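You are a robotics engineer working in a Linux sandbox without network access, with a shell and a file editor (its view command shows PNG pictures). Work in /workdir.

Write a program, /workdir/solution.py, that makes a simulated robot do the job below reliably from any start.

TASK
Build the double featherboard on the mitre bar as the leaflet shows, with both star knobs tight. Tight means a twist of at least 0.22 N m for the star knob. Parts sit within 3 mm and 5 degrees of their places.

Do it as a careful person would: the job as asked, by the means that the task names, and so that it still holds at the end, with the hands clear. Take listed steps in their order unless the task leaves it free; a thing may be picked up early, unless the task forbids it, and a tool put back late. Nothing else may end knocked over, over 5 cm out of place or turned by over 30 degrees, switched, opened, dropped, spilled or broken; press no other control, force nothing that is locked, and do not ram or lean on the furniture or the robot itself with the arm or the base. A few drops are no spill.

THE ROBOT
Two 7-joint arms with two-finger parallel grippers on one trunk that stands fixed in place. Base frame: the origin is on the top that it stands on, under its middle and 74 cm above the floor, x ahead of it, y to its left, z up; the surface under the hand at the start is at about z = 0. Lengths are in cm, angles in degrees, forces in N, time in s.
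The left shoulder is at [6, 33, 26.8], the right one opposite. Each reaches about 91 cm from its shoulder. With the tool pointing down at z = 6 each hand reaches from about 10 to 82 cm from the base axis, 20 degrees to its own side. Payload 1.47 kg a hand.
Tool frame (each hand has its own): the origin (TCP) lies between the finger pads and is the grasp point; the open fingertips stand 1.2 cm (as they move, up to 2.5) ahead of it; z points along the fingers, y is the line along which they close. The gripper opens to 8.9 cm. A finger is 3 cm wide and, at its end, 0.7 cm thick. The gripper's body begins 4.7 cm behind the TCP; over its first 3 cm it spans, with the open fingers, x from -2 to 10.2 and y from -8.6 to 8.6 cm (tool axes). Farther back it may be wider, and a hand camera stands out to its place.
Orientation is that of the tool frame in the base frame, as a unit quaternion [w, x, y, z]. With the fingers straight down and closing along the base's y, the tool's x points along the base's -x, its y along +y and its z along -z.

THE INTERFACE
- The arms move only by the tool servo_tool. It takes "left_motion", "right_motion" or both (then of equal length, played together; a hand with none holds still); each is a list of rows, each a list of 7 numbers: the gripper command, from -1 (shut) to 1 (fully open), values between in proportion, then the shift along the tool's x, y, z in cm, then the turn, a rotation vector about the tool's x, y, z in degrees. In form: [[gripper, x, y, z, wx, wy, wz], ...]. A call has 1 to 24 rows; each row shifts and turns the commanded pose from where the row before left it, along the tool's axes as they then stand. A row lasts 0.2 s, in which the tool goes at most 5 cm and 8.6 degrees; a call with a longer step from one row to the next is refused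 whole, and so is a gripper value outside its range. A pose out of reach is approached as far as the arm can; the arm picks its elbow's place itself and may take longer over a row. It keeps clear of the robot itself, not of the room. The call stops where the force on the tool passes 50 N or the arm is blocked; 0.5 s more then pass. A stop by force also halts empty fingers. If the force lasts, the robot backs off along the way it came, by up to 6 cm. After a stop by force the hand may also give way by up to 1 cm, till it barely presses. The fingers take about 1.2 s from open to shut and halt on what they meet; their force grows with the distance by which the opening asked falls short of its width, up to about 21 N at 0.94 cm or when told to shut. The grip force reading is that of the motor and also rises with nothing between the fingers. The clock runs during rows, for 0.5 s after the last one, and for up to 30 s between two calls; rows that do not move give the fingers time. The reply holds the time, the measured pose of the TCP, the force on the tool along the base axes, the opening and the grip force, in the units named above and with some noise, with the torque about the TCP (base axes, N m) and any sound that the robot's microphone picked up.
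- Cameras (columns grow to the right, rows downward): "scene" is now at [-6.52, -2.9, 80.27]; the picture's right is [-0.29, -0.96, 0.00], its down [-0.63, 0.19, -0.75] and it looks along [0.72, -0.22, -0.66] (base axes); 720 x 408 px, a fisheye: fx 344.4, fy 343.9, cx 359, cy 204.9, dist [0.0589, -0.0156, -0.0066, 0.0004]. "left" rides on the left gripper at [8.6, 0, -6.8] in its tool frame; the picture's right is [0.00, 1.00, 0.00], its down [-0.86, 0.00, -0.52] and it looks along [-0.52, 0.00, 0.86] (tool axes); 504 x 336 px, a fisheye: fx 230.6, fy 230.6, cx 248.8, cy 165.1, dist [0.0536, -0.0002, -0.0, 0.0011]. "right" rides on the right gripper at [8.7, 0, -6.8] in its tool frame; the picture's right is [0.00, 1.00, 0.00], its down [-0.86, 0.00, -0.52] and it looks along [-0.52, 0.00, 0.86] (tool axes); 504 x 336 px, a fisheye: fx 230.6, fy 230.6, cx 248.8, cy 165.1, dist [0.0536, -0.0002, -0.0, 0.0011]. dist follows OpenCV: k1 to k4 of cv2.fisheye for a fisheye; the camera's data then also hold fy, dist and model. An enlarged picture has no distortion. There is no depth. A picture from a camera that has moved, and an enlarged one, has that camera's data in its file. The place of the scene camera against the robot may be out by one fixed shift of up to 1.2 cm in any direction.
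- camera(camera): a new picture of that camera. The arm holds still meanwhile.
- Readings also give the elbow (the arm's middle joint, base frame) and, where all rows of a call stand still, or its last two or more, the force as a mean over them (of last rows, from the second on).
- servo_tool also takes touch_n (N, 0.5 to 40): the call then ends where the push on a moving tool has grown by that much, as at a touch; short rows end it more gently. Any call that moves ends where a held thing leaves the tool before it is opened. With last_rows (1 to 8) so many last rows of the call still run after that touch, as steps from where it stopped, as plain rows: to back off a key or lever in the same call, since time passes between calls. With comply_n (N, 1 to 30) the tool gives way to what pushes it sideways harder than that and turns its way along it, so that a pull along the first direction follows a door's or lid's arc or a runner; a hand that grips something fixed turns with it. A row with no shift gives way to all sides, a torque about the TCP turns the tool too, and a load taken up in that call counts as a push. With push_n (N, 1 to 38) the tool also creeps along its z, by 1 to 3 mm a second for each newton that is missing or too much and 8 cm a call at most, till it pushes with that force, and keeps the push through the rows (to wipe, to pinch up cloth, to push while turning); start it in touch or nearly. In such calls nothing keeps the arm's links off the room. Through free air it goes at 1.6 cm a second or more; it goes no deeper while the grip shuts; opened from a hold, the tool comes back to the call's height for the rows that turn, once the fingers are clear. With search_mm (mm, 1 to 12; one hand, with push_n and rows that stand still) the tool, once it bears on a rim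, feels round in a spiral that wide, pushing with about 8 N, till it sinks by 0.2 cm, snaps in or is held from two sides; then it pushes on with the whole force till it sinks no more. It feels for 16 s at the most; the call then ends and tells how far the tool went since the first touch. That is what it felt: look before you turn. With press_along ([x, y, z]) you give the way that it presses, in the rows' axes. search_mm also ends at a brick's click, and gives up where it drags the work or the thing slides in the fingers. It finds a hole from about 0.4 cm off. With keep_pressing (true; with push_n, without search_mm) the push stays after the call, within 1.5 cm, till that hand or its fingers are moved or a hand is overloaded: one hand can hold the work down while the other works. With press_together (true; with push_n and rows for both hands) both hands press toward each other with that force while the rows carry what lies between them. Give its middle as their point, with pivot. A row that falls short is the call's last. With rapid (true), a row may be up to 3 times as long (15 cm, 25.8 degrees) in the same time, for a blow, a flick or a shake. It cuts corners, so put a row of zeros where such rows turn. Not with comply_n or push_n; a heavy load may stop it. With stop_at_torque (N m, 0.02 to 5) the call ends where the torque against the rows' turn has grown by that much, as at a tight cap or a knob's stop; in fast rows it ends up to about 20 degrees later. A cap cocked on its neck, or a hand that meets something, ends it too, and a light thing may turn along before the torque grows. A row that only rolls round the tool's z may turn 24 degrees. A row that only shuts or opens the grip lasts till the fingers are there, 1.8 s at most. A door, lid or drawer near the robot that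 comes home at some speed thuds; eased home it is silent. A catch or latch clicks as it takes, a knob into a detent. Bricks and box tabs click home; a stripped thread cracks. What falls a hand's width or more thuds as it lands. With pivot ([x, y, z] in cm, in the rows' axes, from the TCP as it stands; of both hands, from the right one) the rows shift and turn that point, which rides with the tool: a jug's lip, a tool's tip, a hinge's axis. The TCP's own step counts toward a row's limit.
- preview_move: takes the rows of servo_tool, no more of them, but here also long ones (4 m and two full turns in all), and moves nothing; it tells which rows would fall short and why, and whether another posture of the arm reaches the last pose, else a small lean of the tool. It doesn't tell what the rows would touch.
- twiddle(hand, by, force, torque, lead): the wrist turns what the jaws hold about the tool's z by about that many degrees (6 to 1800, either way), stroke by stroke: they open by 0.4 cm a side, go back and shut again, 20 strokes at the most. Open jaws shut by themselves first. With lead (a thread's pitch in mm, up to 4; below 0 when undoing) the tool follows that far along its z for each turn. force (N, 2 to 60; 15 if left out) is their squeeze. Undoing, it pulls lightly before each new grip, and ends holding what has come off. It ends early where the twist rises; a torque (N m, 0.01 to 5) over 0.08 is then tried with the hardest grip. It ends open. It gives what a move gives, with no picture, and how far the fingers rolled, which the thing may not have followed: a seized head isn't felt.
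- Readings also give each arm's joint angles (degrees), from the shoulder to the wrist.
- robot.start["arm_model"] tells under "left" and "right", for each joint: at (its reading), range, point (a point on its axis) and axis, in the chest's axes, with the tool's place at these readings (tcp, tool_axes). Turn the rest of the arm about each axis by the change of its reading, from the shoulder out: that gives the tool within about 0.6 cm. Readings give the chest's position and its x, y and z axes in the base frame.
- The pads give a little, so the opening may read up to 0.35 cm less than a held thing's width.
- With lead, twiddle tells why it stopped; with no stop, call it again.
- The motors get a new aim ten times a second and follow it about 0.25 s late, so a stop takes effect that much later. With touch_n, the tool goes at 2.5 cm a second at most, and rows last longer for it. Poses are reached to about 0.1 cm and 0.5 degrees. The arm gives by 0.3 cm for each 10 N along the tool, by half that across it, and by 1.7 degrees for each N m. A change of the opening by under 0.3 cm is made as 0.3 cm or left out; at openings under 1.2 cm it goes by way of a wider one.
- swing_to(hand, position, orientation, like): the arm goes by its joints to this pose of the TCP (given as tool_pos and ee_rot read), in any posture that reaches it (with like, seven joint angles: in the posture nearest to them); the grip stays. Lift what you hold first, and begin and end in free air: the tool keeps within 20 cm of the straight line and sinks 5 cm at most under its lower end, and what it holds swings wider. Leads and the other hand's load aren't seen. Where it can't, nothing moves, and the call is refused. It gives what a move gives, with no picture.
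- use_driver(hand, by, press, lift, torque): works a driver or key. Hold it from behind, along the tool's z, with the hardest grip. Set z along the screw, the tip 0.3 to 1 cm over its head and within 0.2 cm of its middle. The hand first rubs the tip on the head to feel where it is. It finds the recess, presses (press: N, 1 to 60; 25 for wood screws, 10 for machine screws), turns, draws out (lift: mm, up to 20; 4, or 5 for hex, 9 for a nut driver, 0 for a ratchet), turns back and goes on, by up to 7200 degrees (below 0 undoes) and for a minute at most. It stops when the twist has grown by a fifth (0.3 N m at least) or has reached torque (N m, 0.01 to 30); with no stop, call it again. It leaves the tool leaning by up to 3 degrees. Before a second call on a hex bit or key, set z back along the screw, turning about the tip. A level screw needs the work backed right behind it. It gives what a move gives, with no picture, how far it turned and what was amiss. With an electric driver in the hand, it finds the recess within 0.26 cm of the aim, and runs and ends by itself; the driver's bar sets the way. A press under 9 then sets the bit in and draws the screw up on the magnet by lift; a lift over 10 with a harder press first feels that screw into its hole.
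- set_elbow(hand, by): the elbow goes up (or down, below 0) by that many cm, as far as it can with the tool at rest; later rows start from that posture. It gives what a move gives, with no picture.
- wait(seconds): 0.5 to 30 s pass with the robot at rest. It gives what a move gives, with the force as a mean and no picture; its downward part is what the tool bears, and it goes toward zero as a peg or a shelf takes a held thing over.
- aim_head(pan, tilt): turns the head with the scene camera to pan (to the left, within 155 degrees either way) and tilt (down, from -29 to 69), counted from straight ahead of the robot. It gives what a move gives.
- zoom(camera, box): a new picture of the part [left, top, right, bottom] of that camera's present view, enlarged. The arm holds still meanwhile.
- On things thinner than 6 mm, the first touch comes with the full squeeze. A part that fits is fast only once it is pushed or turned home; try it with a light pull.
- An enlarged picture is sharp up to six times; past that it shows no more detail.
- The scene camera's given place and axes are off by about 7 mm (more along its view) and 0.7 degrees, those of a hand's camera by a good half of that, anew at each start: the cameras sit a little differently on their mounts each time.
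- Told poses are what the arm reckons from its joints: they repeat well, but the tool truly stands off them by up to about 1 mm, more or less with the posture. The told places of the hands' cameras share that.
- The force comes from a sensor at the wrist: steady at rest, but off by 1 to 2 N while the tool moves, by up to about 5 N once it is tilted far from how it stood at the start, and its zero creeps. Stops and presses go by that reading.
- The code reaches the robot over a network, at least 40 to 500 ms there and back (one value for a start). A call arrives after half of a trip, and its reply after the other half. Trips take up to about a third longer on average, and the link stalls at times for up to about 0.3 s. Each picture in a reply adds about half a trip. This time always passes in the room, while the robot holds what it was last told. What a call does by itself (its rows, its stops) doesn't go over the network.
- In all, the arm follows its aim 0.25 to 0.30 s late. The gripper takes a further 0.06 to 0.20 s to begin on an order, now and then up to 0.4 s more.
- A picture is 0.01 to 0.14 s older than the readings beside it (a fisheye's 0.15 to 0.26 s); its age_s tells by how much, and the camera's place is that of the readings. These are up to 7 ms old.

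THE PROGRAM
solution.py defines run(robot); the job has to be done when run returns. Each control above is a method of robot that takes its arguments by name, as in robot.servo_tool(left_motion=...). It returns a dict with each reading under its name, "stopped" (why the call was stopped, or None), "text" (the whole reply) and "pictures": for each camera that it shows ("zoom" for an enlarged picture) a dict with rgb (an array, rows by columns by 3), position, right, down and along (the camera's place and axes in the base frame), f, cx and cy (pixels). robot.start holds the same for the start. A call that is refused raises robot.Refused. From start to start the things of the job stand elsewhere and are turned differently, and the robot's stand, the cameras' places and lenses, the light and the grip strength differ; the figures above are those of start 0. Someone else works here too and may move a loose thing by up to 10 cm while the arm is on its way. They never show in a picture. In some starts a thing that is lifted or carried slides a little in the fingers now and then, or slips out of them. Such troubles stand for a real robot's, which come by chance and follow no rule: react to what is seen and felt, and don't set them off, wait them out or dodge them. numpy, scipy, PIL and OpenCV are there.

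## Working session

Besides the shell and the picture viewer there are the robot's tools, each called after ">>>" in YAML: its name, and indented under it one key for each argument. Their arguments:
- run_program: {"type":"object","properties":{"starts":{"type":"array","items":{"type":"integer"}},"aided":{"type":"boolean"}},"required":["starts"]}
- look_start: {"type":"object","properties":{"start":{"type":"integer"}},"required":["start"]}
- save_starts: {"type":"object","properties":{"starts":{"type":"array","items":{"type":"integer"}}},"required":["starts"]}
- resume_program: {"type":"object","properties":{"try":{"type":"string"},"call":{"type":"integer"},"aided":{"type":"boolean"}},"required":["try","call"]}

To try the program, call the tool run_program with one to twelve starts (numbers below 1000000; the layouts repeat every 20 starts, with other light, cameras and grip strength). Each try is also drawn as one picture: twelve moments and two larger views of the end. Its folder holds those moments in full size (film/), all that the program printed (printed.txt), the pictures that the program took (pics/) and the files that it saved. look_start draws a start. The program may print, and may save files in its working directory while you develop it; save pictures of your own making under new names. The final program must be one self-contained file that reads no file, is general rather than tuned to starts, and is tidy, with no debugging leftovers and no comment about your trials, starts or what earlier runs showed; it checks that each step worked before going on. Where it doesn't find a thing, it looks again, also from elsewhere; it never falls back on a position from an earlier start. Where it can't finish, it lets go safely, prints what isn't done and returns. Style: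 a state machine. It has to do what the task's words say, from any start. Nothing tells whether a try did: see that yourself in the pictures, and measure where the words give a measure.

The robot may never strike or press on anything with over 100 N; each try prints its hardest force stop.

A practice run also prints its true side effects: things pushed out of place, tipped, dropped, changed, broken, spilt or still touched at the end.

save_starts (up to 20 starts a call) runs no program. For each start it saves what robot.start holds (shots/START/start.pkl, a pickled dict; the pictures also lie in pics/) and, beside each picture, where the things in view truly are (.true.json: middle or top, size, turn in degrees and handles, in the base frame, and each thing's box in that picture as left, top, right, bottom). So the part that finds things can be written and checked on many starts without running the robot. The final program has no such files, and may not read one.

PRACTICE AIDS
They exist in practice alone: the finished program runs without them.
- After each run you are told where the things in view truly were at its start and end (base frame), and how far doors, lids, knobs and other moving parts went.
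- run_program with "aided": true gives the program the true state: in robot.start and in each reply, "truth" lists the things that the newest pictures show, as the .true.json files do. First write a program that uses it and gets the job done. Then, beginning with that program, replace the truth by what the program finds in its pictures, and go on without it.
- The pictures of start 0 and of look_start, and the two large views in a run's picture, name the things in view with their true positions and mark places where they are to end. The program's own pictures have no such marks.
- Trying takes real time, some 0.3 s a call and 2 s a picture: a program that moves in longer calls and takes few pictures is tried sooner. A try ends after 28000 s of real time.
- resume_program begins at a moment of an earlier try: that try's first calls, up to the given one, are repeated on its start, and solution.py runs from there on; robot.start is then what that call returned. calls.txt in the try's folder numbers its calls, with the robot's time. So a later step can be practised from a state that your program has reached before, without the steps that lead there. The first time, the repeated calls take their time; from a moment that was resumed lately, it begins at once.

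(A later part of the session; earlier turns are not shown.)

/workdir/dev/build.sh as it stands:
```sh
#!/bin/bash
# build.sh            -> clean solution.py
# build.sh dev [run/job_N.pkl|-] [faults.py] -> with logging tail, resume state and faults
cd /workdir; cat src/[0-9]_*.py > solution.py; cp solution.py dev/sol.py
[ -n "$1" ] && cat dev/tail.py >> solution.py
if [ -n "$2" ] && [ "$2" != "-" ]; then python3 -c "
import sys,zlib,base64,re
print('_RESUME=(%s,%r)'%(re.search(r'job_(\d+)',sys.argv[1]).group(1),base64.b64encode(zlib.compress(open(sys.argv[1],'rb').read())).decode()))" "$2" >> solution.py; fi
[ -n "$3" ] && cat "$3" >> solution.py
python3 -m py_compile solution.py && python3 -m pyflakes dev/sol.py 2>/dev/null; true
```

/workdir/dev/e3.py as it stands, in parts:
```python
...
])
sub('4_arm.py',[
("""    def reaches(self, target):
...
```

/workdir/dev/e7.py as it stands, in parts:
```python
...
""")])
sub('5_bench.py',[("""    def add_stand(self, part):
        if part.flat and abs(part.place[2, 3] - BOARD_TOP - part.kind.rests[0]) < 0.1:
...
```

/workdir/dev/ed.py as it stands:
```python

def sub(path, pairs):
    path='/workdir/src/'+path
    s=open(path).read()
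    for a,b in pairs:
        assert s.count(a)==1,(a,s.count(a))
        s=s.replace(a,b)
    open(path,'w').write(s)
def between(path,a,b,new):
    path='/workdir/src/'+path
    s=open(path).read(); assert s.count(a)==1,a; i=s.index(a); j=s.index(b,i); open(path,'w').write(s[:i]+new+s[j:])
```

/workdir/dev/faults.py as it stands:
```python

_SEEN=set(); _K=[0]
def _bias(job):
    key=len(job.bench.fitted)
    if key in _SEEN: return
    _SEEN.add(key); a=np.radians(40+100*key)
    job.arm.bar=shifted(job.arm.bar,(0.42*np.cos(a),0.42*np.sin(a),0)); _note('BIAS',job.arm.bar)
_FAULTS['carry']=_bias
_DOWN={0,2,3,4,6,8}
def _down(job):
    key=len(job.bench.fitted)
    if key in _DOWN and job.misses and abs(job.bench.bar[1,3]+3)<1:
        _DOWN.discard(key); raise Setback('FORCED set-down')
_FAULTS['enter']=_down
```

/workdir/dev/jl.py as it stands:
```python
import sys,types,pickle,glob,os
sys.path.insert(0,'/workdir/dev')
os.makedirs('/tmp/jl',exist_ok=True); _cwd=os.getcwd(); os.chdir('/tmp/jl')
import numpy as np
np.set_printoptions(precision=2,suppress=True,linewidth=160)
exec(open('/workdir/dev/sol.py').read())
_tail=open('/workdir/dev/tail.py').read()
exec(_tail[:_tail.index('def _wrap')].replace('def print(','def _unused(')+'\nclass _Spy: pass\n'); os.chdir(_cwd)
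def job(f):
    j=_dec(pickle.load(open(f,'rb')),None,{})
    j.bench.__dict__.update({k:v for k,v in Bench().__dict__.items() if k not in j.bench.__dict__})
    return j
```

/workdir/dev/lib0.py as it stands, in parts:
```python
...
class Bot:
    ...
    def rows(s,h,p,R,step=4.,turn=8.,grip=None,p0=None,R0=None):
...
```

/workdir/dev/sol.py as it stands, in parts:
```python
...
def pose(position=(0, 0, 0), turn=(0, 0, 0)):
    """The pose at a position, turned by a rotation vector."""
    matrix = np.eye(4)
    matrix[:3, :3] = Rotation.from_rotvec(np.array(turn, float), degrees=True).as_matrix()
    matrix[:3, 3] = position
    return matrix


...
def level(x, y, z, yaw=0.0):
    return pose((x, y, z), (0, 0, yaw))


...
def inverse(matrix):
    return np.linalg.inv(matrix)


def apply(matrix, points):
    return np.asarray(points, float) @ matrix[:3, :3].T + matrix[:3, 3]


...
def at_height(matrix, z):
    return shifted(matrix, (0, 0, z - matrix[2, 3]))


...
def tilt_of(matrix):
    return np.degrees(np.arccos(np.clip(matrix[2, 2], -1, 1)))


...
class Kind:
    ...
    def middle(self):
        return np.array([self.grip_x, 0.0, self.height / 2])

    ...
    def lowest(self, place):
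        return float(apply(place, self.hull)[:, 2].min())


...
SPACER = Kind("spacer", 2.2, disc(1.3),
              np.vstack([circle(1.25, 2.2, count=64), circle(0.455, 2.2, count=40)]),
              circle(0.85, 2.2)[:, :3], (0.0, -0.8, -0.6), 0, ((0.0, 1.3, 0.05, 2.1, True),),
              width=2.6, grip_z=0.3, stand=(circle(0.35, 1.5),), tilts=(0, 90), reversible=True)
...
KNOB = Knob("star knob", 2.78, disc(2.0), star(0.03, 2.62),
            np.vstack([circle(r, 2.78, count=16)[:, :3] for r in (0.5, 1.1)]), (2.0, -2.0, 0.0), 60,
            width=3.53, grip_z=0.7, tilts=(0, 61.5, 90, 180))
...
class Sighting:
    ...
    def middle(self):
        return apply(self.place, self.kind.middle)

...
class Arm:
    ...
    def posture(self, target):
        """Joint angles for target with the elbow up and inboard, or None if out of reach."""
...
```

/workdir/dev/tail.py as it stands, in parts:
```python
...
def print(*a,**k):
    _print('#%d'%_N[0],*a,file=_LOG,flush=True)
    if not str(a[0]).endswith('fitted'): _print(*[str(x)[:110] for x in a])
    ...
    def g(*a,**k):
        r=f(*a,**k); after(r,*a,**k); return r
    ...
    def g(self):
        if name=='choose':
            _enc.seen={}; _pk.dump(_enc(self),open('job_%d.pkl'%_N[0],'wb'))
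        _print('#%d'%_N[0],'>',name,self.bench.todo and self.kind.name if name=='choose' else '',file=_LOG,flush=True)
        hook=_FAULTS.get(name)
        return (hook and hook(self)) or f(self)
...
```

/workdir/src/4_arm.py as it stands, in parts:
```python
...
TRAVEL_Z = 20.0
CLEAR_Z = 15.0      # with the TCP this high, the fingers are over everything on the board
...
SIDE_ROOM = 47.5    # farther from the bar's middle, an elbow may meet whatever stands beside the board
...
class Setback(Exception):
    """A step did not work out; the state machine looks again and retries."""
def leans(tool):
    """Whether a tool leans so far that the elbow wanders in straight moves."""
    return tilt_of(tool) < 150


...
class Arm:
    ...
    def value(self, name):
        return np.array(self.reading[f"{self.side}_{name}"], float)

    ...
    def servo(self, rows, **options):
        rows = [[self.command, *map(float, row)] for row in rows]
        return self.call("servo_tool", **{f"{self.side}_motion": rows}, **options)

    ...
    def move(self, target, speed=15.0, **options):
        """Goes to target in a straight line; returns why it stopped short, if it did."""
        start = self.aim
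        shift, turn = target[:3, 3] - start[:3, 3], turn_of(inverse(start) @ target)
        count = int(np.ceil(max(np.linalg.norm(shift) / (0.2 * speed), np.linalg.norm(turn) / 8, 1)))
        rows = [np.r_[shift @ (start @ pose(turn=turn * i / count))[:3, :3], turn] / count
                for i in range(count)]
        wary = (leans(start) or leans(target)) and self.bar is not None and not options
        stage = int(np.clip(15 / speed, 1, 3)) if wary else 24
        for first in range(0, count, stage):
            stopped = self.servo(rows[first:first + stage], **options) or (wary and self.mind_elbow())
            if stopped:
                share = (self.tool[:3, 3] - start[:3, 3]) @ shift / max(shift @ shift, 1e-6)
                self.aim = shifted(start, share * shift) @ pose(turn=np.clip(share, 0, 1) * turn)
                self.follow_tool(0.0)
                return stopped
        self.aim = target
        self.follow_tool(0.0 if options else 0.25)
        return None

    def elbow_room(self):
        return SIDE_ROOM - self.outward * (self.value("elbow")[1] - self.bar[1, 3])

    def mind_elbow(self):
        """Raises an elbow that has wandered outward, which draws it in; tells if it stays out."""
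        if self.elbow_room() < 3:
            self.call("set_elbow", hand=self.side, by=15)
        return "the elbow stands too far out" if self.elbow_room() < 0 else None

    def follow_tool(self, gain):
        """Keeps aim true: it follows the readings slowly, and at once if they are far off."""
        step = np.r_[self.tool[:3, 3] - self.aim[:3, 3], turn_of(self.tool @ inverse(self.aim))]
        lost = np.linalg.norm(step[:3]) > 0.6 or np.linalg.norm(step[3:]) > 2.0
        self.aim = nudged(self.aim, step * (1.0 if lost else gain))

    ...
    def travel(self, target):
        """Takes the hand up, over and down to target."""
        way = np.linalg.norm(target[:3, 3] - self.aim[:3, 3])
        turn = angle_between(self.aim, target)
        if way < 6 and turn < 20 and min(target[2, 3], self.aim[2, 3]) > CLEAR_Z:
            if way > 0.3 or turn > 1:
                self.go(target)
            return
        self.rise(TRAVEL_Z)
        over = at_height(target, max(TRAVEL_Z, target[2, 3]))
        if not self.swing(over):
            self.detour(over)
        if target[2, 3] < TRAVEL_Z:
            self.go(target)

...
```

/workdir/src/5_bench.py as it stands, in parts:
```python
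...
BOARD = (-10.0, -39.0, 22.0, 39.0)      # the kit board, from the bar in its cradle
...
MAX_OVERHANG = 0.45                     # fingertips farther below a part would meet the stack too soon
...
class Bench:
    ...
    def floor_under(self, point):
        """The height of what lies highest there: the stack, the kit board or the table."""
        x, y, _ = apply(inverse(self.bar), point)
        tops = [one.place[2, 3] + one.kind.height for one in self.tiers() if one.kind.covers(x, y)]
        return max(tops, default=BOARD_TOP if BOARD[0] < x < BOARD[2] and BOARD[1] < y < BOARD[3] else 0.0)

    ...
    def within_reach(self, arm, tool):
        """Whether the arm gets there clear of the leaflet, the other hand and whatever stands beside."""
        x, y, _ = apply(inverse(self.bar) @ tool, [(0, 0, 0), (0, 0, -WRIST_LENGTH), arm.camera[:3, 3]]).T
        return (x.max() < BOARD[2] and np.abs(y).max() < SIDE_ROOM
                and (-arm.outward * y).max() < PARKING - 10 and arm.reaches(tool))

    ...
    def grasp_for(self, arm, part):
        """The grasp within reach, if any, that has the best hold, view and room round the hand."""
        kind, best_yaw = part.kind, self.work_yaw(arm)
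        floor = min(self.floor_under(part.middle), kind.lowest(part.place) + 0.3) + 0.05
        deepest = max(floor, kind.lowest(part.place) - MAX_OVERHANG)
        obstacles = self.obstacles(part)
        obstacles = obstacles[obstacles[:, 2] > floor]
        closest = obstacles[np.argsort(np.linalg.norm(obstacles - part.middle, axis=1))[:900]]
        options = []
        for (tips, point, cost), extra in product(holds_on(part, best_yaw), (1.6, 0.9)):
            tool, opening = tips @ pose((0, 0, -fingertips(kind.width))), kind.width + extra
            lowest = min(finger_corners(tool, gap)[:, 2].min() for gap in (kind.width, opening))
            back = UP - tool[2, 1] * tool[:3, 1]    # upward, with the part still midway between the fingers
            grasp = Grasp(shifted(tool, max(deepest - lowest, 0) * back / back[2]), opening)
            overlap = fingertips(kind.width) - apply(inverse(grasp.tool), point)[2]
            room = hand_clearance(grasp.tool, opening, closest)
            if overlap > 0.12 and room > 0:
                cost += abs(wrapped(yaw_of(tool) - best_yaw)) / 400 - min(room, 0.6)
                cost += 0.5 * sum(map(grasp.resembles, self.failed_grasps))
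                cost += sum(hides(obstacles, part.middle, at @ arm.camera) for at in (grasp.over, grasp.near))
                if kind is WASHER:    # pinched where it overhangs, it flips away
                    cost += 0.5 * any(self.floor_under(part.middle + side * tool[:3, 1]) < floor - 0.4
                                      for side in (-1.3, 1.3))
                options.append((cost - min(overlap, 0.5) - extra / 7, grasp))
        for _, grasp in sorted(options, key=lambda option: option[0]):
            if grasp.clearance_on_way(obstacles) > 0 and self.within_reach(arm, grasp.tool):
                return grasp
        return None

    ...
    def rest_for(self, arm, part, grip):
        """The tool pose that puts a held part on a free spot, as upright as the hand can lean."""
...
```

```bash
cd /workdir; grep -v truth runs/055*/trace.txt | awk '($1>=451 && $1<=457)||($1>=466&&$1<=470)||($1>=480&&$1<=484)' | sed 's/T \[[^]]*\]//' | cut -c1-150; cd dev;  python3 - <<'E'
from ed import *
between('4_arm.py',"    def elbow_room(self):","    def follow_tool(self, gain):",'''    def elbow_out(self):
        """How far the elbow stands to its own side of the bar's middle."""
        return self.outward * (self.value("elbow")[1] - (0.0 if self.bar is None else self.bar[1, 3]))

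''')
sub('4_arm.py',[('''        wary = (leans(start) or leans(target)) and self.bar is not None and not options
''','''        wary = (leans(start) or leans(target)) and not options
'''),
('''            stopped = self.servo(rows[first:first + stage], **options) or (wary and self.mind_elbow())
''','''            elbow_limit = max(self.elbow_out() + 0.2, SIDE_ROOM)
            stopped = self.servo(rows[first:first + stage], **options)
            if wary and self.elbow_out() > elbow_limit:
                stopped = "the elbow wanders too far out"
'''),
('''        over = at_height(target, max(TRAVEL_Z, target[2, 3]))
''','''        if self.aim[2, 3] < CLEAR_Z:
            raise Setback(f"the {self.side} hand does not get clear of the board")
        over = at_height(target, max(TRAVEL_Z, target[2, 3]))
''')])
sub('5_bench.py',[("return (x.max() < BOARD[2] and np.abs(y).max() < SIDE_ROOM\n","return (x.max() < BOARD[2] and np.abs(y).max() < (BOARD[3] + 2 if leans(tool) else SIDE_ROOM)\n")])
E
```

```text
451 zoom {'camera': 'left', 'box': [219, 157, 279, 208]}
452 servo_tool left 778.0 [27.73, 6.61, 9.02] F [1.0, -0.2, 0.6]  w 4.01 e 26.5 j4 152.3 j7 132.7 g 0.0  
453 servo_tool left 780.5 [27.59, 6.65, 5.5] F [1.0, -0.2, 0.7]  w 4.01 e 26.31 j4 154.3 j7 137.2 g 0.1  
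454 servo_tool left 782.3 [27.72, 6.62, 5.63] F [0.4, 1.2, 4.2]  w 0.0 e 26.19 j4 154.0 j7 137.2 g 22.0  
455 servo_tool left 784.0 [27.79, 6.64, 5.72] F [1.5, 1.8, 3.5]  w 1.16 e 26.31 j4 154.0 j7 136.9 g 0.0  
456 servo_tool left 784.9 [27.79, 6.64, 5.72] F [1.5, 1.8, 3.7]  w 1.16 e 26.31 j4 154.0 j7 136.9 g 0.0  
457 servo_tool left 787.4 [27.62, 6.66, 15.93] F [1.1, 0.0, 0.2]  w 1.19 e 27.69 j4 147.3 j7 130.8 g 0.0  
466 zoom {'camera': 'left', 'box': [220, 169, 278, 217]}
467 servo_tool left 802.3 [28.7, 7.57, 9.0] F [1.0, 0.0, 0.7]  w 4.01 e 27.69 j4 153.0 j7 104.7 g 0.1  
468 servo_tool left 804.8 [28.71, 7.6, 5.48] F [1.0, 0.0, 1.0]  w 4.01 e 27.7 j4 154.9 j7 110.8 g 0.2  
469 servo_tool left 806.7 [28.76, 7.55, 5.63] F [0.2, 0.6, 5.5]  w 0.0 e 27.71 j4 154.7 j7 110.5 g 22.1  
470 servo_tool left 808.4 [28.79, 7.5, 5.7] F [1.9, -0.2, 3.3]  w 1.19 e 27.7 j4 154.6 j7 110.5 g 0.0  
480 zoom {'camera': 'left', 'box': [219, 170, 278, 218]}
481 servo_tool left 825.1 [28.72, 7.63, 8.92] F [1.2, -0.1, 0.7]  w 3.94 e 27.8 j4 153.1 j7 105.1 g 0.1  
482 servo_tool left 827.6 [28.76, 7.55, 5.4] F [1.3, -0.1, 1.0]  w 3.94 e 27.91 j4 154.8 j7 111.8 g 0.0  
483 servo_tool left 829.1 [28.77, 7.54, 5.42] F [1.1, -0.1, 1.5]  w 2.35 e 27.91 j4 154.8 j7 111.8 g 28.1  
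484 zoom {'camera': 'left', 'box': [214, 205, 284, 259]}
```

```bash
cd /workdir/dev;  python3 - <<'E'
from ed import *
sub('5_bench.py',[('''        floor = min(self.floor_under(part.middle), kind.lowest(part.place) + 0.3) + 0.05
        deepest = max(floor, kind.lowest(part.place) - MAX_OVERHANG)
        obstacles = self.obstacles(part)
        obstacles = obstacles[obstacles[:, 2] > floor]
''','''        floor = min(self.floor_under(part.middle), kind.lowest(part.place) + 0.3)
        deepest = max(floor - 0.03, kind.lowest(part.place) - MAX_OVERHANG)
        obstacles = self.obstacles(part)
        obstacles = obstacles[obstacles[:, 2] > floor + 0.05]
''')])
E
cd ..; awk 'length>110{print FILENAME": "$0}' src/*.py; dev/build.sh; cd dev; python3 t_nom.py; cat > t_rest.py <<'E'
exec(open('/workdir/dev/jl.py').read())
import time
# set-down spots for toppled spacer / knob, all layouts, both arms
for d in ('042_start7414','042_start7408','042_start7401','042_start7400','042_start7403'):
  fs=sorted(glob.glob('/workdir/runs/%s/job_*.pkl'%d),key=lambda f:int(f.split('_')[-1][:-4]))
  for f,kind in ((fs[1],SPACER),(fs[7],KNOB)):
    j=job(f); b=j.bench; part=[o for o in b.loose if o.kind is kind][0]
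    for ai,y in ((0,28),(0,10),(1,-10),(1,-28)):
        arm=j.arms[ai]
        part.place=level(b.bar[0,3]+7,b.bar[1,3]+y,3.3,30)@pose(turn=(0,90,0))
        t=time.time(); g=b.grasp_for(arm,part)
        if not g: print(d,kind.name,ai,y,'no grasp'); continue
        try:
            tool=b.rest_for(arm,part,inverse(g.tool)@part.place); q=arm.posture(tool)
            print(d,kind.name,ai,y,'spot',tool[:3,3]-b.bar[:3,3],'wrist y',round(apply(tool,(0,0,-30))[1]),'tilt',round(tilt_of(tool)),'j4',round(q[3]),'%.0fs'%(time.time()-t))
        except Setback as e: print(d,kind.name,ai,y,e,'%.0fs'%(time.time()-t))
E
python3 t_rest.py
```

```text
/workdir/runs/042_start7403/job_185.pkl clamp strap <40.91 6.86 4.44|-0.0 -0.0 -90.0> <40.91 6.86 4.52|-0.0 -0.0 -90.0>
/workdir/runs/042_start7403/job_218.pkl thick washer <25.49 27.66 4.66|-9.2 -7.0 -104.6> <25.49 27.66 4.74|-9.2 -7.0 -104.6>
/workdir/runs/042_start7403/job_250.pkl thick washer <25.39 32.85 4.66|5.2 9.1 -59.8> <25.39 32.85 4.74|5.2 9.1 -59.8>
/workdir/runs/042_start7414/job_185.pkl clamp strap <41.02 -13.09 4.44|0.0 -0.0 89.9> <41.02 -13.09 4.52|0.0 -0.0 89.9>
/workdir/runs/042_start7414/job_212.pkl thick washer <25.51 7.16 4.44|-0.0 -0.0 -90.1> <25.51 7.16 4.52|-0.0 -0.0 -90.1>
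/workdir/runs/042_start7400/job_185.pkl clamp strap <41.17 1.90 4.44|0.0 -0.0 90.1> <41.17 1.90 4.52|0.0 -0.0 90.1>
/workdir/runs/042_start7400/job_212.pkl thick washer <25.65 22.82 4.44|0.0 -0.0 -89.9> <25.65 22.82 4.52|0.0 -0.0 -89.9>
/workdir/runs/042_start7400/job_250.pkl thick washer <25.43 29.45 4.66|-10.5 -6.1 -119.5> <25.43 29.45 4.74|-10.5 -6.1 -119.5>
/workdir/runs/042_start7408/job_185.pkl clamp strap <40.98 -8.22 4.44|0.0 -0.0 89.9> <40.98 -8.22 4.52|0.0 -0.0 89.9>
/workdir/runs/042_start7408/job_212.pkl thick washer <25.71 12.13 4.44|-0.0 -0.0 -90.0> <25.71 12.13 4.52|-0.0 -0.0 -90.0>
/workdir/runs/042_start7401/job_185.pkl clamp strap <40.99 -3.19 4.44|0.0 -0.0 89.8> <40.99 -3.19 4.52|0.0 -0.0 89.8>
/workdir/runs/042_start7401/job_212.pkl thick washer <25.60 17.32 4.44|0.0 -0.0 -90.0> <25.60 17.32 4.52|0.0 -0.0 -90.0>
/workdir/runs/042_start7401/job_249.pkl thick washer <25.60 22.56 4.44|0.0 -0.0 -90.0> <25.60 22.56 4.52|0.0 -0.0 -90.0>
45 4.752164363861084
2 None
2.93 ('<27.80 6.40 5.37|0.0 -0.0 75.0>', array([25.52, 14.88, 15.7 ]))
3.2 ('<27.80 6.40 5.37|0.0 -0.0 75.0>', array([25.52, 14.88, 15.7 ]))
042_start7414 spacer 0 28 spot [13.33 16.15  2.63] wrist y 26 tilt 118 j4 150 2s
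042_start7414 spacer 0 10 spot [ 7.99 12.32  2.63] wrist y 26 tilt 118 j4 144 0s
042_start7414 spacer 1 -10 spot [  8.67 -10.13   2.63] wrist y -46 tilt 118 j4 128 0s
042_start7414 spacer 1 -28 spot [  8.67 -12.13   2.63] wrist y -48 tilt 118 j4 127 1s
042_start7414 star knob 0 28 spot [ 8.59 18.07  2.85] wrist y 28 tilt 118 j4 129 7s
042_start7414 star knob 0 10 spot [ 7.99 12.23  2.85] wrist y 26 tilt 118 j4 144 0s
042_start7414 star knob 1 -10 spot [  8.62 -12.05   2.85] wrist y -48 tilt 118 j4 127 0s
042_start7414 star knob 1 -28 spot [ 15.41 -18.04   2.85] wrist y -54 tilt 118 j4 149 7s
042_start7408 spacer 0 28 spot [13.34 16.14  2.63] wrist y 31 tilt 118 j4 154 2s
042_start7408 spacer 0 10 spot [ 8.   12.32  2.63] wrist y 31 tilt 118 j4 148 0s
042_start7408 spacer 1 -10 spot [  8.66 -10.14   2.63] wrist y -41 tilt 118 j4 129 0s
042_start7408 spacer 1 -28 spot [  8.66 -14.14   2.63] wrist y -45 tilt 118 j4 128 1s
042_start7408 star knob 0 28 spot [ 8.61 18.06  2.85] wrist y 33 tilt 118 j4 130 7s
042_start7408 star knob 0 10 spot [ 8.   12.22  2.85] wrist y 31 tilt 118 j4 148 0s
042_start7408 star knob 1 -10 spot [  8.61 -12.06   2.85] wrist y -43 tilt 118 j4 129 0s
042_start7408 star knob 1 -28 spot [  8.61 -18.06   2.85] wrist y -49 tilt 118 j4 127 6s
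042_start7401 spacer 0 28 spot [15.34 16.14  2.63] wrist y 36 tilt 118 j4 154 2s
042_start7401 spacer 0 10 spot [ 8.   12.32  2.63] wrist y 36 tilt 118 j4 151 0s
042_start7401 spacer 1 -10 spot [14.    9.68  2.63] wrist y -20 tilt 118 j4 128 2s
042_start7401 spacer 1 -28 spot [14.    9.68  2.63] wrist y -20 tilt 118 j4 128 2s
042_start7401 star knob 0 28 spot [ 8.61 18.06  2.85] wrist y 38 tilt 118 j4 130 7s
042_start7401 star knob 0 10 spot [ 8.   12.22  2.85] wrist y 36 tilt 118 j4 151 0s
042_start7401 star knob 1 -10 spot [  8.61 -12.06   2.85] wrist y -38 tilt 118 j4 130 0s
042_start7401 star knob 1 -28 spot [  8.61 -18.06   2.85] wrist y -44 tilt 118 j4 129 5s
042_start7400 spacer 0 28 spot [15.37 16.11  2.63] wrist y 41 tilt 118 j4 155 2s
042_start7400 spacer 0 10 spot [ 8.02 12.3   2.63] wrist y 41 tilt 118 j4 151 0s
042_start7400 spacer 1 -10 spot [  8.64 -10.16   2.63] wrist y -31 tilt 118 j4 130 0s
042_start7400 spacer 1 -28 spot [  8.63 -14.16   2.63] wrist y -35 tilt 118 j4 130 1s
042_start7400 star knob 0 28 spot [ 8.64 18.04  2.85] wrist y 43 tilt 118 j4 129 6s
042_start7400 star knob 0 10 spot [ 8.02 12.21  2.85] wrist y 41 tilt 118 j4 151 0s
042_start7400 star knob 1 -10 spot [  8.59 -12.07   2.85] wrist y -33 tilt 118 j4 130 0s
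042_start7400 star knob 1 -28 spot [  8.58 -18.07   2.85] wrist y -39 tilt 118 j4 130 4s
042_start7403 spacer 0 28 spot [15.36 16.12  2.63] wrist y 46 tilt 118 j4 154 2s
042_start7403 spacer 0 10 spot [12.02 12.3   2.63] wrist y 46 tilt 118 j4 142 0s
042_start7403 spacer 1 -10 spot [  8.64 -10.15   2.63] wrist y -26 tilt 118 j4 128 0s
042_start7403 spacer 1 -28 spot [  8.64 -14.15   2.63] wrist y -30 tilt 118 j4 129 1s
042_start7403 star knob 0 28 spot [ 8.64 18.05  2.85] wrist y 48 tilt 118 j4 127 5s
042_start7403 star knob 0 10 spot [ 8.02 12.21  2.85] wrist y 46 tilt 118 j4 150 0s
042_start7403 star knob 1 -10 spot [  8.6  -12.07   2.85] wrist y -28 tilt 118 j4 129 0s
042_start7403 star knob 1 -28 spot [ -0.98 -27.61   2.85] wrist y -34 tilt 118 j4 134 5s
```

```bash
cd /workdir; rm -rf old/src_guard; cp -r src old/src_guard; dev/build.sh dev - dev/fslip2.py
```

```text
(no output)
```

>>> run_program:
  starts: [7600,7601,7603,7605,7608,7614,7616,7634,7654,7628]
  aided: true

```text
start 7600: the program ran to its end; ended at 1193 s after 552 calls; force stops 0; side effects: none; picture: runs/058_start7600/film.png
truly, at the start (base frame, cm): walnut comb middle [41.8, 26.3, 2.8], turned -86.0 degrees; maple comb middle [41.7, -22.9, 2.8], turned -93.0 degrees; clamp strap middle [40.5, 2.0, 3.2], turned -90.0 degrees; spacer middle [31.5, 22.0, 3.1], turned -90.0 degrees; thick washer middle [25.0, 22.0, 3.3], turned -90.0 degrees; spacer middle [31.5, 28.0, 3.1], turned -90.0 degrees; thick washer middle [25.0, 28.0, 3.3], turned -90.0 degrees; star knob middle [29.5, -18.0, 3.4], turned -90.0 degrees; star knob middle [29.5, -25.5, 3.4], turned -90.0 degrees; mitre bar middle [28.5, 2.0, 6.1], turned -90.0 degrees; featherboard kit board middle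 [34.5, 2.0, 1.8], turned -90.0 degrees; featherboard leaflet middle [63.6, 7.9, 13.3], turned -88.0 degrees
truly, at the end (base frame, cm): walnut comb middle [29.7, 1.1, 3.7], turned -90.0 degrees; maple comb middle [29.6, 1.2, 7.5], turned -89.0 degrees; clamp strap middle [28.5, 1.9, 8.7], turned -89.0 degrees; spacer middle [28.6, -2.6, 5.6], turned -81.0 degrees; thick washer middle [28.5, -2.6, 9.2], turned -90.0 degrees; spacer middle [28.5, 6.4, 5.6], turned -104.0 degrees; thick washer middle [28.4, 6.5, 9.2], turned -114.0 degrees; star knob middle [28.4, 6.4, 10.8], turned 107.0 degrees; star knob middle [28.5, -2.6, 10.8], turned 102.0 degrees; mitre bar middle [28.5, 1.9, 6.1], turned -89.0 degrees; featherboard kit board middle [34.5, 2.0, 1.8], turned -90.0 degrees; featherboard leaflet middle [63.6, 7.9, 13.3], turned -88.0 degrees
DROP 2.8 [('walnut', [35.0, 2.0, 2.8], -87.0, 180)]
the walnut comb slipped in the fingers or out of them
the walnut comb has moved
the fingers had no room at the walnut comb
the walnut comb has moved
the walnut comb lies upside down
the walnut comb does not lie as it seemed
the walnut comb has moved
DROP 2.8 [('spacer', [28.5, -2.5, 5.6], -82.0, 0), ('spacer', [28.9, 8.6, 5.6], -90.0, 0)]
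the spacer slipped in the fingers or out of them
the clamp strap slipped in the fingers or out of them
the featherboard is built
max left elbow y 33.18

start 7601: the program ran to its end; ended at 1349 s after 671 calls; force stops 0; side effects: none; picture: runs/058_start7601/film.png
truly, at the start (base frame, cm): walnut comb middle [41.7, 21.3, 2.8], turned -86.0 degrees; maple comb middle [41.7, -27.8, 2.8], turned -93.0 degrees; clamp strap middle [40.5, -3.0, 3.2], turned -90.0 degrees; spacer middle [31.5, 17.0, 3.1], turned -90.0 degrees; thick washer middle [25.0, 17.0, 3.3], turned -90.0 degrees; spacer middle [31.5, 23.0, 3.1], turned -90.0 degrees; thick washer middle [25.0, 23.0, 3.3], turned -90.0 degrees; star knob middle [29.5, -23.0, 3.4], turned -90.0 degrees; star knob middle [29.5, -30.5, 3.4], turned -90.0 degrees; featherboard kit board middle [34.5, -3.0, 1.8], turned -90.0 degrees; mitre bar middle [28.5, -3.0, 6.1], turned -90.0 degrees; featherboard leaflet middle [64.1, 7.0, 13.3], turned -91.0 degrees
truly, at the end (base frame, cm): walnut comb middle [29.7, -3.8, 3.7], turned -89.0 degrees; maple comb middle [29.7, -3.8, 7.5], turned -89.0 degrees; clamp strap middle [28.4, -3.1, 8.7], turned -89.0 degrees; spacer middle [28.4, 1.4, 5.6], turned -89.0 degrees; thick washer middle [28.6, -7.6, 9.2], turned -83.0 degrees; spacer middle [28.5, -7.6, 5.6], turned -89.0 degrees; thick washer middle [28.4, 1.4, 9.2], turned 71.0 degrees; star knob middle [28.4, 1.4, 10.8], turned 106.0 degrees; star knob middle [28.6, -7.6, 10.8], turned 104.0 degrees; mitre bar middle [28.5, -3.1, 6.1], turned -89.0 degrees; featherboard kit board middle [34.5, -3.0, 1.8], turned -90.0 degrees; featherboard leaflet middle [64.1, 7.0, 13.3], turned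 -91.0 degrees
DROP 8.6 [('walnut', [33.1, 2.6, 3.3], -90.0, 11)]
the walnut comb slipped in the fingers or out of them
DROP 8.2 [('spacer', [29.4, -0.5, 5.6], -89.0, 0), ('spacer', [31.5, 23.0, 3.1], -90.0, 0)]
the spacer slipped in the fingers or out of them
the spacer is no longer where it was
the spacer is no longer where it was
the spacer is no longer where it was
the spacer is no longer where it was
the spacer is no longer where it was
the spacer is no longer where it was
no loose spacer is in sight
DROP 6.4 [('thick ', [28.5, -7.5, 9.3], -90.0, 0), ('thick ', [28.0, 7.1, 3.1], -91.0, 0)]
the thick washer slipped in the fingers or out of them
the star knob does not lie as it seemed
the star knob has moved
the featherboard is built
max left elbow y 33.09

start 7603: the program ran to its end; ended at 1189 s after 593 calls; force stops 0; side effects: none; picture: runs/058_start7603/film.png
truly, at the start (base frame, cm): walnut comb middle [41.8, 31.3, 2.8], turned -86.0 degrees; maple comb middle [41.7, -17.9, 2.8], turned -93.0 degrees; clamp strap middle [40.5, 7.0, 3.2], turned -90.0 degrees; spacer middle [31.5, 27.0, 3.1], turned -90.0 degrees; thick washer middle [25.0, 27.0, 3.3], turned -90.0 degrees; spacer middle [31.5, 33.0, 3.1], turned -90.0 degrees; thick washer middle [25.0, 33.0, 3.3], turned -90.0 degrees; star knob middle [29.5, -13.0, 3.4], turned -90.0 degrees; star knob middle [29.5, -20.5, 3.4], turned -90.0 degrees; featherboard leaflet middle [62.8, 8.5, 13.3], turned -90.0 degrees; featherboard kit board middle [34.5, 7.0, 1.8], turned -90.0 degrees; mitre bar middle [28.5, 7.0, 6.1], turned -90.0 degrees
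truly, at the end (base frame, cm): walnut comb middle [29.7, 6.3, 3.7], turned -89.0 degrees; maple comb middle [29.6, 6.2, 7.5], turned -89.0 degrees; clamp strap middle [28.4, 7.0, 8.7], turned -89.0 degrees; spacer middle [28.4, 11.5, 5.6], turned -87.0 degrees; thick washer middle [28.5, 2.4, 9.2], turned 47.0 degrees; spacer middle [28.5, 2.5, 5.6], turned -89.0 degrees; thick washer middle [28.4, 11.5, 9.2], turned -120.0 degrees; star knob middle [28.4, 11.5, 10.8], turned 105.0 degrees; star knob middle [28.6, 2.5, 10.8], turned 88.0 degrees; mitre bar middle [28.5, 7.0, 6.1], turned -89.0 degrees; featherboard kit board middle [34.5, 7.0, 1.8], turned -90.0 degrees; featherboard leaflet middle [62.8, 8.5, 13.3], turned -90.0 degrees
DROP 3.8 [('spacer', [28.4, 5.3, 5.6], -89.0, 0), ('spacer', [31.5, 33.0, 3.1], -90.0, 0)]
the spacer slipped in the fingers or out of them
DROP 8.6 [('thick ', [24.8, 12.7, 2.6], -47.0, 25), ('thick ', [25.0, 33.0, 3.3], -90.0, 0)]
the thick washer slipped in the fingers or out of them
the thick washer has moved
DROP 3.1 [('thick ', [28.5, 2.6, 9.3], 46.0, 0), ('thick ', [28.0, 14.0, 9.0], -66.0, 29)]
the thick washer slipped in the fingers or out of them
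the fingers did not get hold of the thick washer
the thick washer is no longer where it was
the thick washer is no longer where it was
the thick washer does not lie as it seemed
the thick washer is no longer where it was
the thick washer is no longer where it was
the thick washer does not lie as it seemed
the featherboard is built
max left elbow y 33.48

start 7605: the program ran to its end; ended at 1220 s after 583 calls; force stops 0; side effects: none; picture: runs/058_start7605/film.png
truly, at the start (base frame, cm): walnut comb middle [41.8, 26.3, 2.8], turned -86.0 degrees; maple comb middle [41.7, -22.9, 2.8], turned -93.0 degrees; clamp strap middle [40.5, 2.0, 3.2], turned -90.0 degrees; spacer middle [31.5, 22.0, 3.1], turned -90.0 degrees; thick washer middle [25.0, 22.0, 3.3], turned -90.0 degrees; spacer middle [31.5, 28.0, 3.1], turned -90.0 degrees; thick washer middle [25.0, 28.0, 3.3], turned -90.0 degrees; star knob middle [29.5, -18.0, 3.4], turned -90.0 degrees; star knob middle [29.5, -25.5, 3.4], turned -90.0 degrees; mitre bar middle [28.5, 2.0, 6.1], turned -90.0 degrees; featherboard kit board middle [34.5, 2.0, 1.8], turned -90.0 degrees; featherboard leaflet middle [63.5, 0.5, 13.3], turned -92.0 degrees
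truly, at the end (base frame, cm): walnut comb middle [29.7, 1.1, 3.7], turned -89.0 degrees; maple comb middle [29.6, 1.1, 7.5], turned -89.0 degrees; clamp strap middle [28.4, 1.9, 8.7], turned -89.0 degrees; spacer middle [28.5, -2.6, 5.6], turned -89.0 degrees; thick washer middle [28.6, -2.6, 9.2], turned -89.0 degrees; spacer middle [28.5, 6.4, 5.6], turned -98.0 degrees; thick washer middle [28.4, 6.4, 9.2], turned -111.0 degrees; star knob middle [28.4, 6.4, 10.8], turned 108.0 degrees; star knob middle [28.6, -2.6, 10.8], turned 103.0 degrees; mitre bar middle [28.5, 1.9, 6.1], turned -89.0 degrees; featherboard kit board middle [34.5, 2.0, 1.8], turned -90.0 degrees; featherboard leaflet middle [63.5, 0.5, 13.3], turned -92.0 degrees
DROP 4.5 [('walnut', [34.7, 4.4, 2.8], -91.0, 180)]
the walnut comb slipped in the fingers or out of them
the walnut comb has moved
the walnut comb lies upside down
the walnut comb does not lie as it seemed
the walnut comb has moved
DROP 2.4 [('spacer', [28.4, -2.4, 5.6], -90.0, 0), ('spacer', [31.2, 18.7, 3.2], -25.0, 90)]
the spacer slipped in the fingers or out of them
the spacer is no longer where it was
the spacer has to be stood up
DROP 2.7 [('clamp ', [30.4, 2.0, 8.6], -90.0, 5)]
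the clamp strap slipped in the fingers or out of them
the featherboard is built
max left elbow y 36.71

start 7608: the program ran to its end; ended at 1380 s after 591 calls; force stops 0; side effects: none; picture: runs/058_start7608/film.png
truly, at the start (base frame, cm): walnut comb middle [41.8, 16.3, 2.8], turned -86.0 degrees; maple comb middle [41.7, -32.9, 2.8], turned -93.0 degrees; clamp strap middle [40.5, -8.0, 3.2], turned -90.0 degrees; spacer middle [31.5, 12.0, 3.1], turned -90.0 degrees; thick washer middle [25.0, 12.0, 3.3], turned -90.0 degrees; spacer middle [31.5, 18.0, 3.1], turned -90.0 degrees; thick washer middle [25.0, 18.0, 3.3], turned -90.0 degrees; star knob middle [29.5, -28.0, 3.4], turned -90.0 degrees; star knob middle [29.5, -35.5, 3.4], turned -90.0 degrees; mitre bar middle [28.5, -8.0, 6.1], turned -90.0 degrees; featherboard kit board middle [34.5, -8.0, 1.8], turned -90.0 degrees; featherboard leaflet middle [63.1, -6.8, 13.3], turned -87.0 degrees
truly, at the end (base frame, cm): walnut comb middle [29.7, -8.8, 3.7], turned -89.0 degrees; maple comb middle [29.7, -8.8, 7.5], turned -89.0 degrees; clamp strap middle [28.5, -8.0, 8.7], turned -89.0 degrees; spacer middle [28.5, -12.5, 5.6], turned -89.0 degrees; thick washer middle [28.4, -3.6, 9.2], turned -22.0 degrees; spacer middle [28.4, -3.5, 5.6], turned -89.0 degrees; thick washer middle [28.6, -12.5, 9.2], turned -89.0 degrees; star knob middle [28.6, -12.5, 10.8], turned 104.0 degrees; star knob middle [28.4, -3.5, 10.8], turned 162.0 degrees; mitre bar middle [28.5, -8.0, 6.1], turned -89.0 degrees; featherboard kit board middle [34.5, -8.0, 1.8], turned -90.0 degrees; featherboard leaflet middle [63.1, -6.8, 13.3], turned -87.0 degrees
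DROP 5.8 [('thick ', [22.9, -11.6, 2.1], 62.0, 180), ('thick ', [25.0, 18.0, 3.3], -90.0, 0)]
the thick washer slipped in the fingers or out of them
the thick washer has moved
DROP 4.0 [('star k', [28.7, -6.9, 10.5], -90.0, 0), ('star k', [29.5, -35.5, 3.4], -90.0, 0)]
the star knob slipped in the fingers or out of them
DROP 2.2 [('star k', [28.6, -12.5, 10.8], 104.0, 0), ('star k', [36.2, -4.6, 3.7], -180.0, 90)]
the star knob slipped in the fingers or out of them
the star knob is no longer where it was
the fingers had no room at the star knob
no loose star knob is in sight
the star knob has to be stood up
the featherboard is built
max left elbow y 32.51

start 7614: the program ran to its end; ended at 1025 s after 509 calls; force stops 0; side effects: none; picture: runs/058_start7614/film.png
truly, at the start (base frame, cm): walnut comb middle [41.7, 11.3, 2.8], turned -86.0 degrees; maple comb middle [41.7, -37.8, 2.8], turned -93.0 degrees; clamp strap middle [40.5, -13.0, 3.2], turned -90.0 degrees; spacer middle [31.5, 7.0, 3.1], turned -90.0 degrees; thick washer middle [25.0, 7.0, 3.3], turned -90.0 degrees; spacer middle [31.5, 13.0, 3.1], turned -90.0 degrees; thick washer middle [25.0, 13.0, 3.3], turned -90.0 degrees; star knob middle [29.5, -33.0, 3.4], turned -90.0 degrees; star knob middle [29.5, -40.5, 3.4], turned -90.0 degrees; mitre bar middle [28.5, -13.0, 6.1], turned -90.0 degrees; featherboard kit board middle [34.5, -13.0, 1.8], turned -90.0 degrees; featherboard leaflet middle [63.4, -14.9, 13.3], turned -92.0 degrees
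truly, at the end (base frame, cm): walnut comb middle [29.7, -13.8, 3.7], turned -89.0 degrees; maple comb middle [29.7, -13.8, 7.5], turned -89.0 degrees; clamp strap middle [28.5, -13.1, 8.7], turned -89.0 degrees; spacer middle [28.6, -17.5, 5.6], turned -88.0 degrees; thick washer middle [28.5, -17.5, 9.2], turned -92.0 degrees; spacer middle [28.5, -8.6, 5.6], turned -90.0 degrees; thick washer middle [28.5, -8.6, 9.2], turned -84.0 degrees; star knob middle [28.6, -17.6, 10.8], turned 108.0 degrees; star knob middle [28.4, -8.6, 10.8], turned -137.0 degrees; mitre bar middle [28.5, -13.1, 6.1], turned -89.0 degrees; featherboard kit board middle [34.5, -13.0, 1.8], turned -90.0 degrees; featherboard leaflet middle [63.4, -14.9, 13.3], turned -92.0 degrees
DROP 3.0 [('spacer', [28.6, -17.6, 5.6], -90.0, 0), ('spacer', [28.9, -6.9, 5.6], -91.0, 0)]
the spacer slipped in the fingers or out of them
DROP 5.0 [('star k', [28.7, -11.9, 10.5], -90.0, 0), ('star k', [29.5, -40.5, 3.4], -90.0, 0)]
the star knob slipped in the fingers or out of them
DROP 5.9 [('star k', [28.6, -17.5, 10.8], 108.0, 0), ('star k', [40.0, -4.2, 3.7], -38.0, 90)]
the star knob slipped in the fingers or out of them
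the star knob has moved
the star knob has to be stood up
the featherboard is built
max left elbow y 31.71

start 7616: the program ran to its end; ended at 1338 s after 670 calls; force stops 0; side effects: none; picture: runs/058_start7616/film.png
truly, at the start (base frame, cm): walnut comb middle [41.7, 16.3, 2.8], turned -86.0 degrees; maple comb middle [41.7, -32.8, 2.8], turned -93.0 degrees; clamp strap middle [40.5, -8.0, 3.2], turned -90.0 degrees; spacer middle [31.5, 12.0, 3.1], turned -90.0 degrees; thick washer middle [25.0, 12.0, 3.3], turned -90.0 degrees; spacer middle [31.5, 18.0, 3.1], turned -90.0 degrees; thick washer middle [25.0, 18.0, 3.3], turned -90.0 degrees; star knob middle [29.5, -28.0, 3.4], turned -90.0 degrees; star knob middle [29.5, -35.5, 3.4], turned -90.0 degrees; featherboard leaflet middle [63.1, -10.7, 13.3], turned -92.0 degrees; featherboard kit board middle [34.5, -8.0, 1.8], turned -90.0 degrees; mitre bar middle [28.5, -8.0, 6.1], turned -90.0 degrees
truly, at the end (base frame, cm): walnut comb middle [29.7, -8.7, 3.7], turned -89.0 degrees; maple comb middle [29.7, -8.8, 7.5], turned -89.0 degrees; clamp strap middle [28.5, -8.0, 8.7], turned -89.0 degrees; spacer middle [28.6, -12.4, 5.6], turned -89.0 degrees; thick washer middle [28.6, -12.5, 9.2], turned -90.0 degrees; spacer middle [28.5, -3.4, 5.6], turned 0.0 degrees; thick washer middle [28.5, -3.5, 9.2], turned -111.0 degrees; star knob middle [28.4, -3.4, 10.8], turned 105.0 degrees; star knob middle [28.6, -12.4, 10.8], turned -18.0 degrees; mitre bar middle [28.5, -7.9, 6.1], turned -89.0 degrees; featherboard kit board middle [34.5, -8.0, 1.8], turned -90.0 degrees; featherboard leaflet middle [63.1, -10.7, 13.3], turned -92.0 degrees
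DROP 7.4 [('spacer', [29.2, -6.4, 5.6], -90.0, 0), ('spacer', [31.5, 18.0, 3.1], -90.0, 0)]
the spacer slipped in the fingers or out of them
the spacer slipped in the fingers or out of them
the spacer has moved
the spacer has to be stood up
the left arm's swing was stopped: stopped (left hand): the held thing left the tool; the commanded pose is now
the spacer is no longer where it was
the spacer has moved
the maple comb slipped in the fingers or out of them
the maple comb does not lie as it seemed
the maple comb has moved
the thick washer is no longer where it was
DROP 2.8 [('star k', [28.4, -3.6, 10.8], 105.0, 0), ('star k', [28.8, -21.2, 3.9], 86.0, 164)]
the star knob slipped in the fingers or out of them
the star knob is no longer where it was
the star knob does not sit in the fingers as it was taken
the star knob has to be stood up
the star knob has to be stood up
the featherboard is built
max left elbow y 32.61

start 7634: the program ran to its end; ended at 1340 s after 649 calls; force stops 0; side effects: none; picture: runs/058_start7634/film.png
truly, at the start (base frame, cm): walnut comb middle [41.7, 11.3, 2.8], turned -86.0 degrees; maple comb middle [41.7, -37.8, 2.8], turned -93.0 degrees; clamp strap middle [40.5, -13.0, 3.2], turned -90.0 degrees; spacer middle [31.5, 7.0, 3.1], turned -90.0 degrees; thick washer middle [25.0, 7.0, 3.3], turned -90.0 degrees; spacer middle [31.5, 13.0, 3.1], turned -90.0 degrees; thick washer middle [25.0, 13.0, 3.3], turned -90.0 degrees; star knob middle [29.5, -33.0, 3.4], turned -90.0 degrees; star knob middle [29.5, -40.5, 3.4], turned -90.0 degrees; mitre bar middle [28.5, -13.0, 6.1], turned -90.0 degrees; featherboard kit board middle [34.5, -13.0, 1.8], turned -90.0 degrees; featherboard leaflet middle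 [63.4, -14.9, 13.3], turned -92.0 degrees
truly, at the end (base frame, cm): walnut comb middle [29.7, -13.7, 3.7], turned -89.0 degrees; maple comb middle [29.7, -13.7, 7.5], turned -89.0 degrees; clamp strap middle [28.4, -12.9, 8.7], turned -89.0 degrees; spacer middle [28.5, -17.4, 5.6], turned -89.0 degrees; thick washer middle [28.4, -8.4, 9.2], turned -162.0 degrees; spacer middle [28.4, -8.4, 5.6], turned -89.0 degrees; thick washer middle [28.6, -17.4, 9.2], turned -90.0 degrees; star knob middle [28.6, -17.4, 10.8], turned 165.0 degrees; star knob middle [28.4, -8.4, 10.8], turned 106.0 degrees; mitre bar middle [28.5, -12.9, 6.1], turned -89.0 degrees; featherboard kit board middle [34.5, -13.0, 1.8], turned -90.0 degrees; featherboard leaflet middle [63.4, -14.9, 13.3], turned -92.0 degrees
the walnut comb does not lie as it seemed
the walnut comb has moved
DROP 5.3 [('thick ', [27.9, -13.6, 9.3], -90.0, 0), ('thick ', [25.0, 13.0, 3.3], -90.0, 0)]
the thick washer slipped in the fingers or out of them
DROP 8.5 [('star k', [43.3, -14.6, 3.7], -8.0, 90), ('star k', [29.5, -40.5, 3.4], -90.0, 0)]
the star knob slipped in the fingers or out of them
the star knob is no longer where it was
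no loose star knob is in sight
no loose star knob is in sight
the star knob has to be stood up
DROP 5.1 [('star k', [39.9, -20.1, 3.4], -89.0, 180), ('star k', [28.4, -8.6, 10.8], 106.0, 0)]
the star knob slipped in the fingers or out of them
the star knob has moved
the star knob has to be stood up
the star knob has to be stood up
the featherboard is built
max left elbow y 31.21

start 7654: the program ran to its end; ended at 1119 s after 565 calls; force stops 0; side effects: none; picture: runs/058_start7654/film.png
truly, at the start (base frame, cm): walnut comb middle [41.7, 11.3, 2.8], turned -86.0 degrees; maple comb middle [41.7, -37.8, 2.8], turned -93.0 degrees; clamp strap middle [40.5, -13.0, 3.2], turned -90.0 degrees; spacer middle [31.5, 7.0, 3.1], turned -90.0 degrees; thick washer middle [25.0, 7.0, 3.3], turned -90.0 degrees; spacer middle [31.5, 13.0, 3.1], turned -90.0 degrees; thick washer middle [25.0, 13.0, 3.3], turned -90.0 degrees; star knob middle [29.5, -33.0, 3.4], turned -90.0 degrees; star knob middle [29.5, -40.5, 3.4], turned -90.0 degrees; mitre bar middle [28.5, -13.0, 6.1], turned -90.0 degrees; featherboard kit board middle [34.5, -13.0, 1.8], turned -90.0 degrees; featherboard leaflet middle [63.4, -14.9, 13.3], turned -92.0 degrees
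truly, at the end (base frame, cm): walnut comb middle [29.7, -13.8, 3.7], turned -89.0 degrees; maple comb middle [29.7, -13.9, 7.5], turned -89.0 degrees; clamp strap middle [28.5, -13.0, 8.7], turned -89.0 degrees; spacer middle [28.6, -17.5, 5.6], turned -90.0 degrees; thick washer middle [28.5, -17.6, 9.2], turned -89.0 degrees; spacer middle [28.5, -8.6, 5.6], turned -89.0 degrees; thick washer middle [28.4, -8.6, 9.2], turned -89.0 degrees; star knob middle [28.6, -17.6, 10.8], turned -134.0 degrees; star knob middle [28.5, -8.6, 10.8], turned 104.0 degrees; mitre bar middle [28.5, -13.1, 6.1], turned -89.0 degrees; featherboard kit board middle [34.5, -13.0, 1.8], turned -90.0 degrees; featherboard leaflet middle [63.4, -14.9, 13.3], turned -92.0 degrees
DROP 6.8 [('spacer', [28.9, -13.0, 5.6], -90.0, 0), ('spacer', [31.5, 13.0, 3.1], -90.0, 0)]
the spacer slipped in the fingers or out of them
the maple comb slipped in the fingers or out of them
DROP 7.7 [('star k', [36.5, -11.6, 3.7], -166.0, 90), ('star k', [29.5, -40.5, 3.4], -90.0, 0)]
the star knob slipped in the fingers or out of them
the star knob has moved
the fingers had no room at the star knob
the star knob has to be stood up
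DROP 4.7 [('star k', [28.6, -17.4, 10.8], -134.0, 0), ('star k', [28.4, -12.1, 10.5], -90.0, 0)]
the star knob slipped in the fingers or out of them
the featherboard is built
max left elbow y 35.3

start 7628: the program ran to its end; ended at 1021 s after 477 calls; force stops 0; side effects: none; picture: runs/058_start7628/film.png
truly, at the start (base frame, cm): walnut comb middle [41.8, 16.3, 2.8], turned -86.0 degrees; maple comb middle [41.7, -32.9, 2.8], turned -93.0 degrees; clamp strap middle [40.5, -8.0, 3.2], turned -90.0 degrees; spacer middle [31.5, 12.0, 3.1], turned -90.0 degrees; thick washer middle [25.0, 12.0, 3.3], turned -90.0 degrees; spacer middle [31.5, 18.0, 3.1], turned -90.0 degrees; thick washer middle [25.0, 18.0, 3.3], turned -90.0 degrees; star knob middle [29.5, -28.0, 3.4], turned -90.0 degrees; star knob middle [29.5, -35.5, 3.4], turned -90.0 degrees; mitre bar middle [28.5, -8.0, 6.1], turned -90.0 degrees; featherboard kit board middle [34.5, -8.0, 1.8], turned -90.0 degrees; featherboard leaflet middle [63.1, -6.8, 13.3], turned -87.0 degrees
truly, at the end (base frame, cm): walnut comb middle [29.7, -8.7, 3.7], turned -89.0 degrees; maple comb middle [29.7, -8.7, 7.5], turned -89.0 degrees; clamp strap middle [28.5, -7.9, 8.7], turned -89.0 degrees; spacer middle [28.5, -12.4, 5.6], turned -89.0 degrees; thick washer middle [28.6, -12.4, 9.2], turned -89.0 degrees; spacer middle [28.5, -3.4, 5.6], turned -91.0 degrees; thick washer middle [28.4, -3.4, 9.2], turned -89.0 degrees; star knob middle [28.4, -3.4, 10.8], turned 105.0 degrees; star knob middle [28.6, -12.4, 10.8], turned 103.0 degrees; mitre bar middle [28.5, -7.9, 6.1], turned -89.0 degrees; featherboard kit board middle [34.5, -8.0, 1.8], turned -90.0 degrees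; featherboard leaflet middle [63.1, -6.8, 13.3], turned -87.0 degrees
DROP 8.9 [('walnut', [33.7, -1.4, 3.2], -88.0, 10)]
the walnut comb slipped in the fingers or out of them
DROP 2.8 [('spacer', [28.4, -12.5, 5.6], -90.0, 0), ('spacer', [28.7, -1.9, 5.6], -90.0, 0)]
the spacer slipped in the fingers or out of them
DROP 1.5 [('clamp ', [31.1, -8.0, 8.6], -95.0, 6)]
the clamp strap slipped in the fingers or out of them
the featherboard is built
max left elbow y 32.5
```

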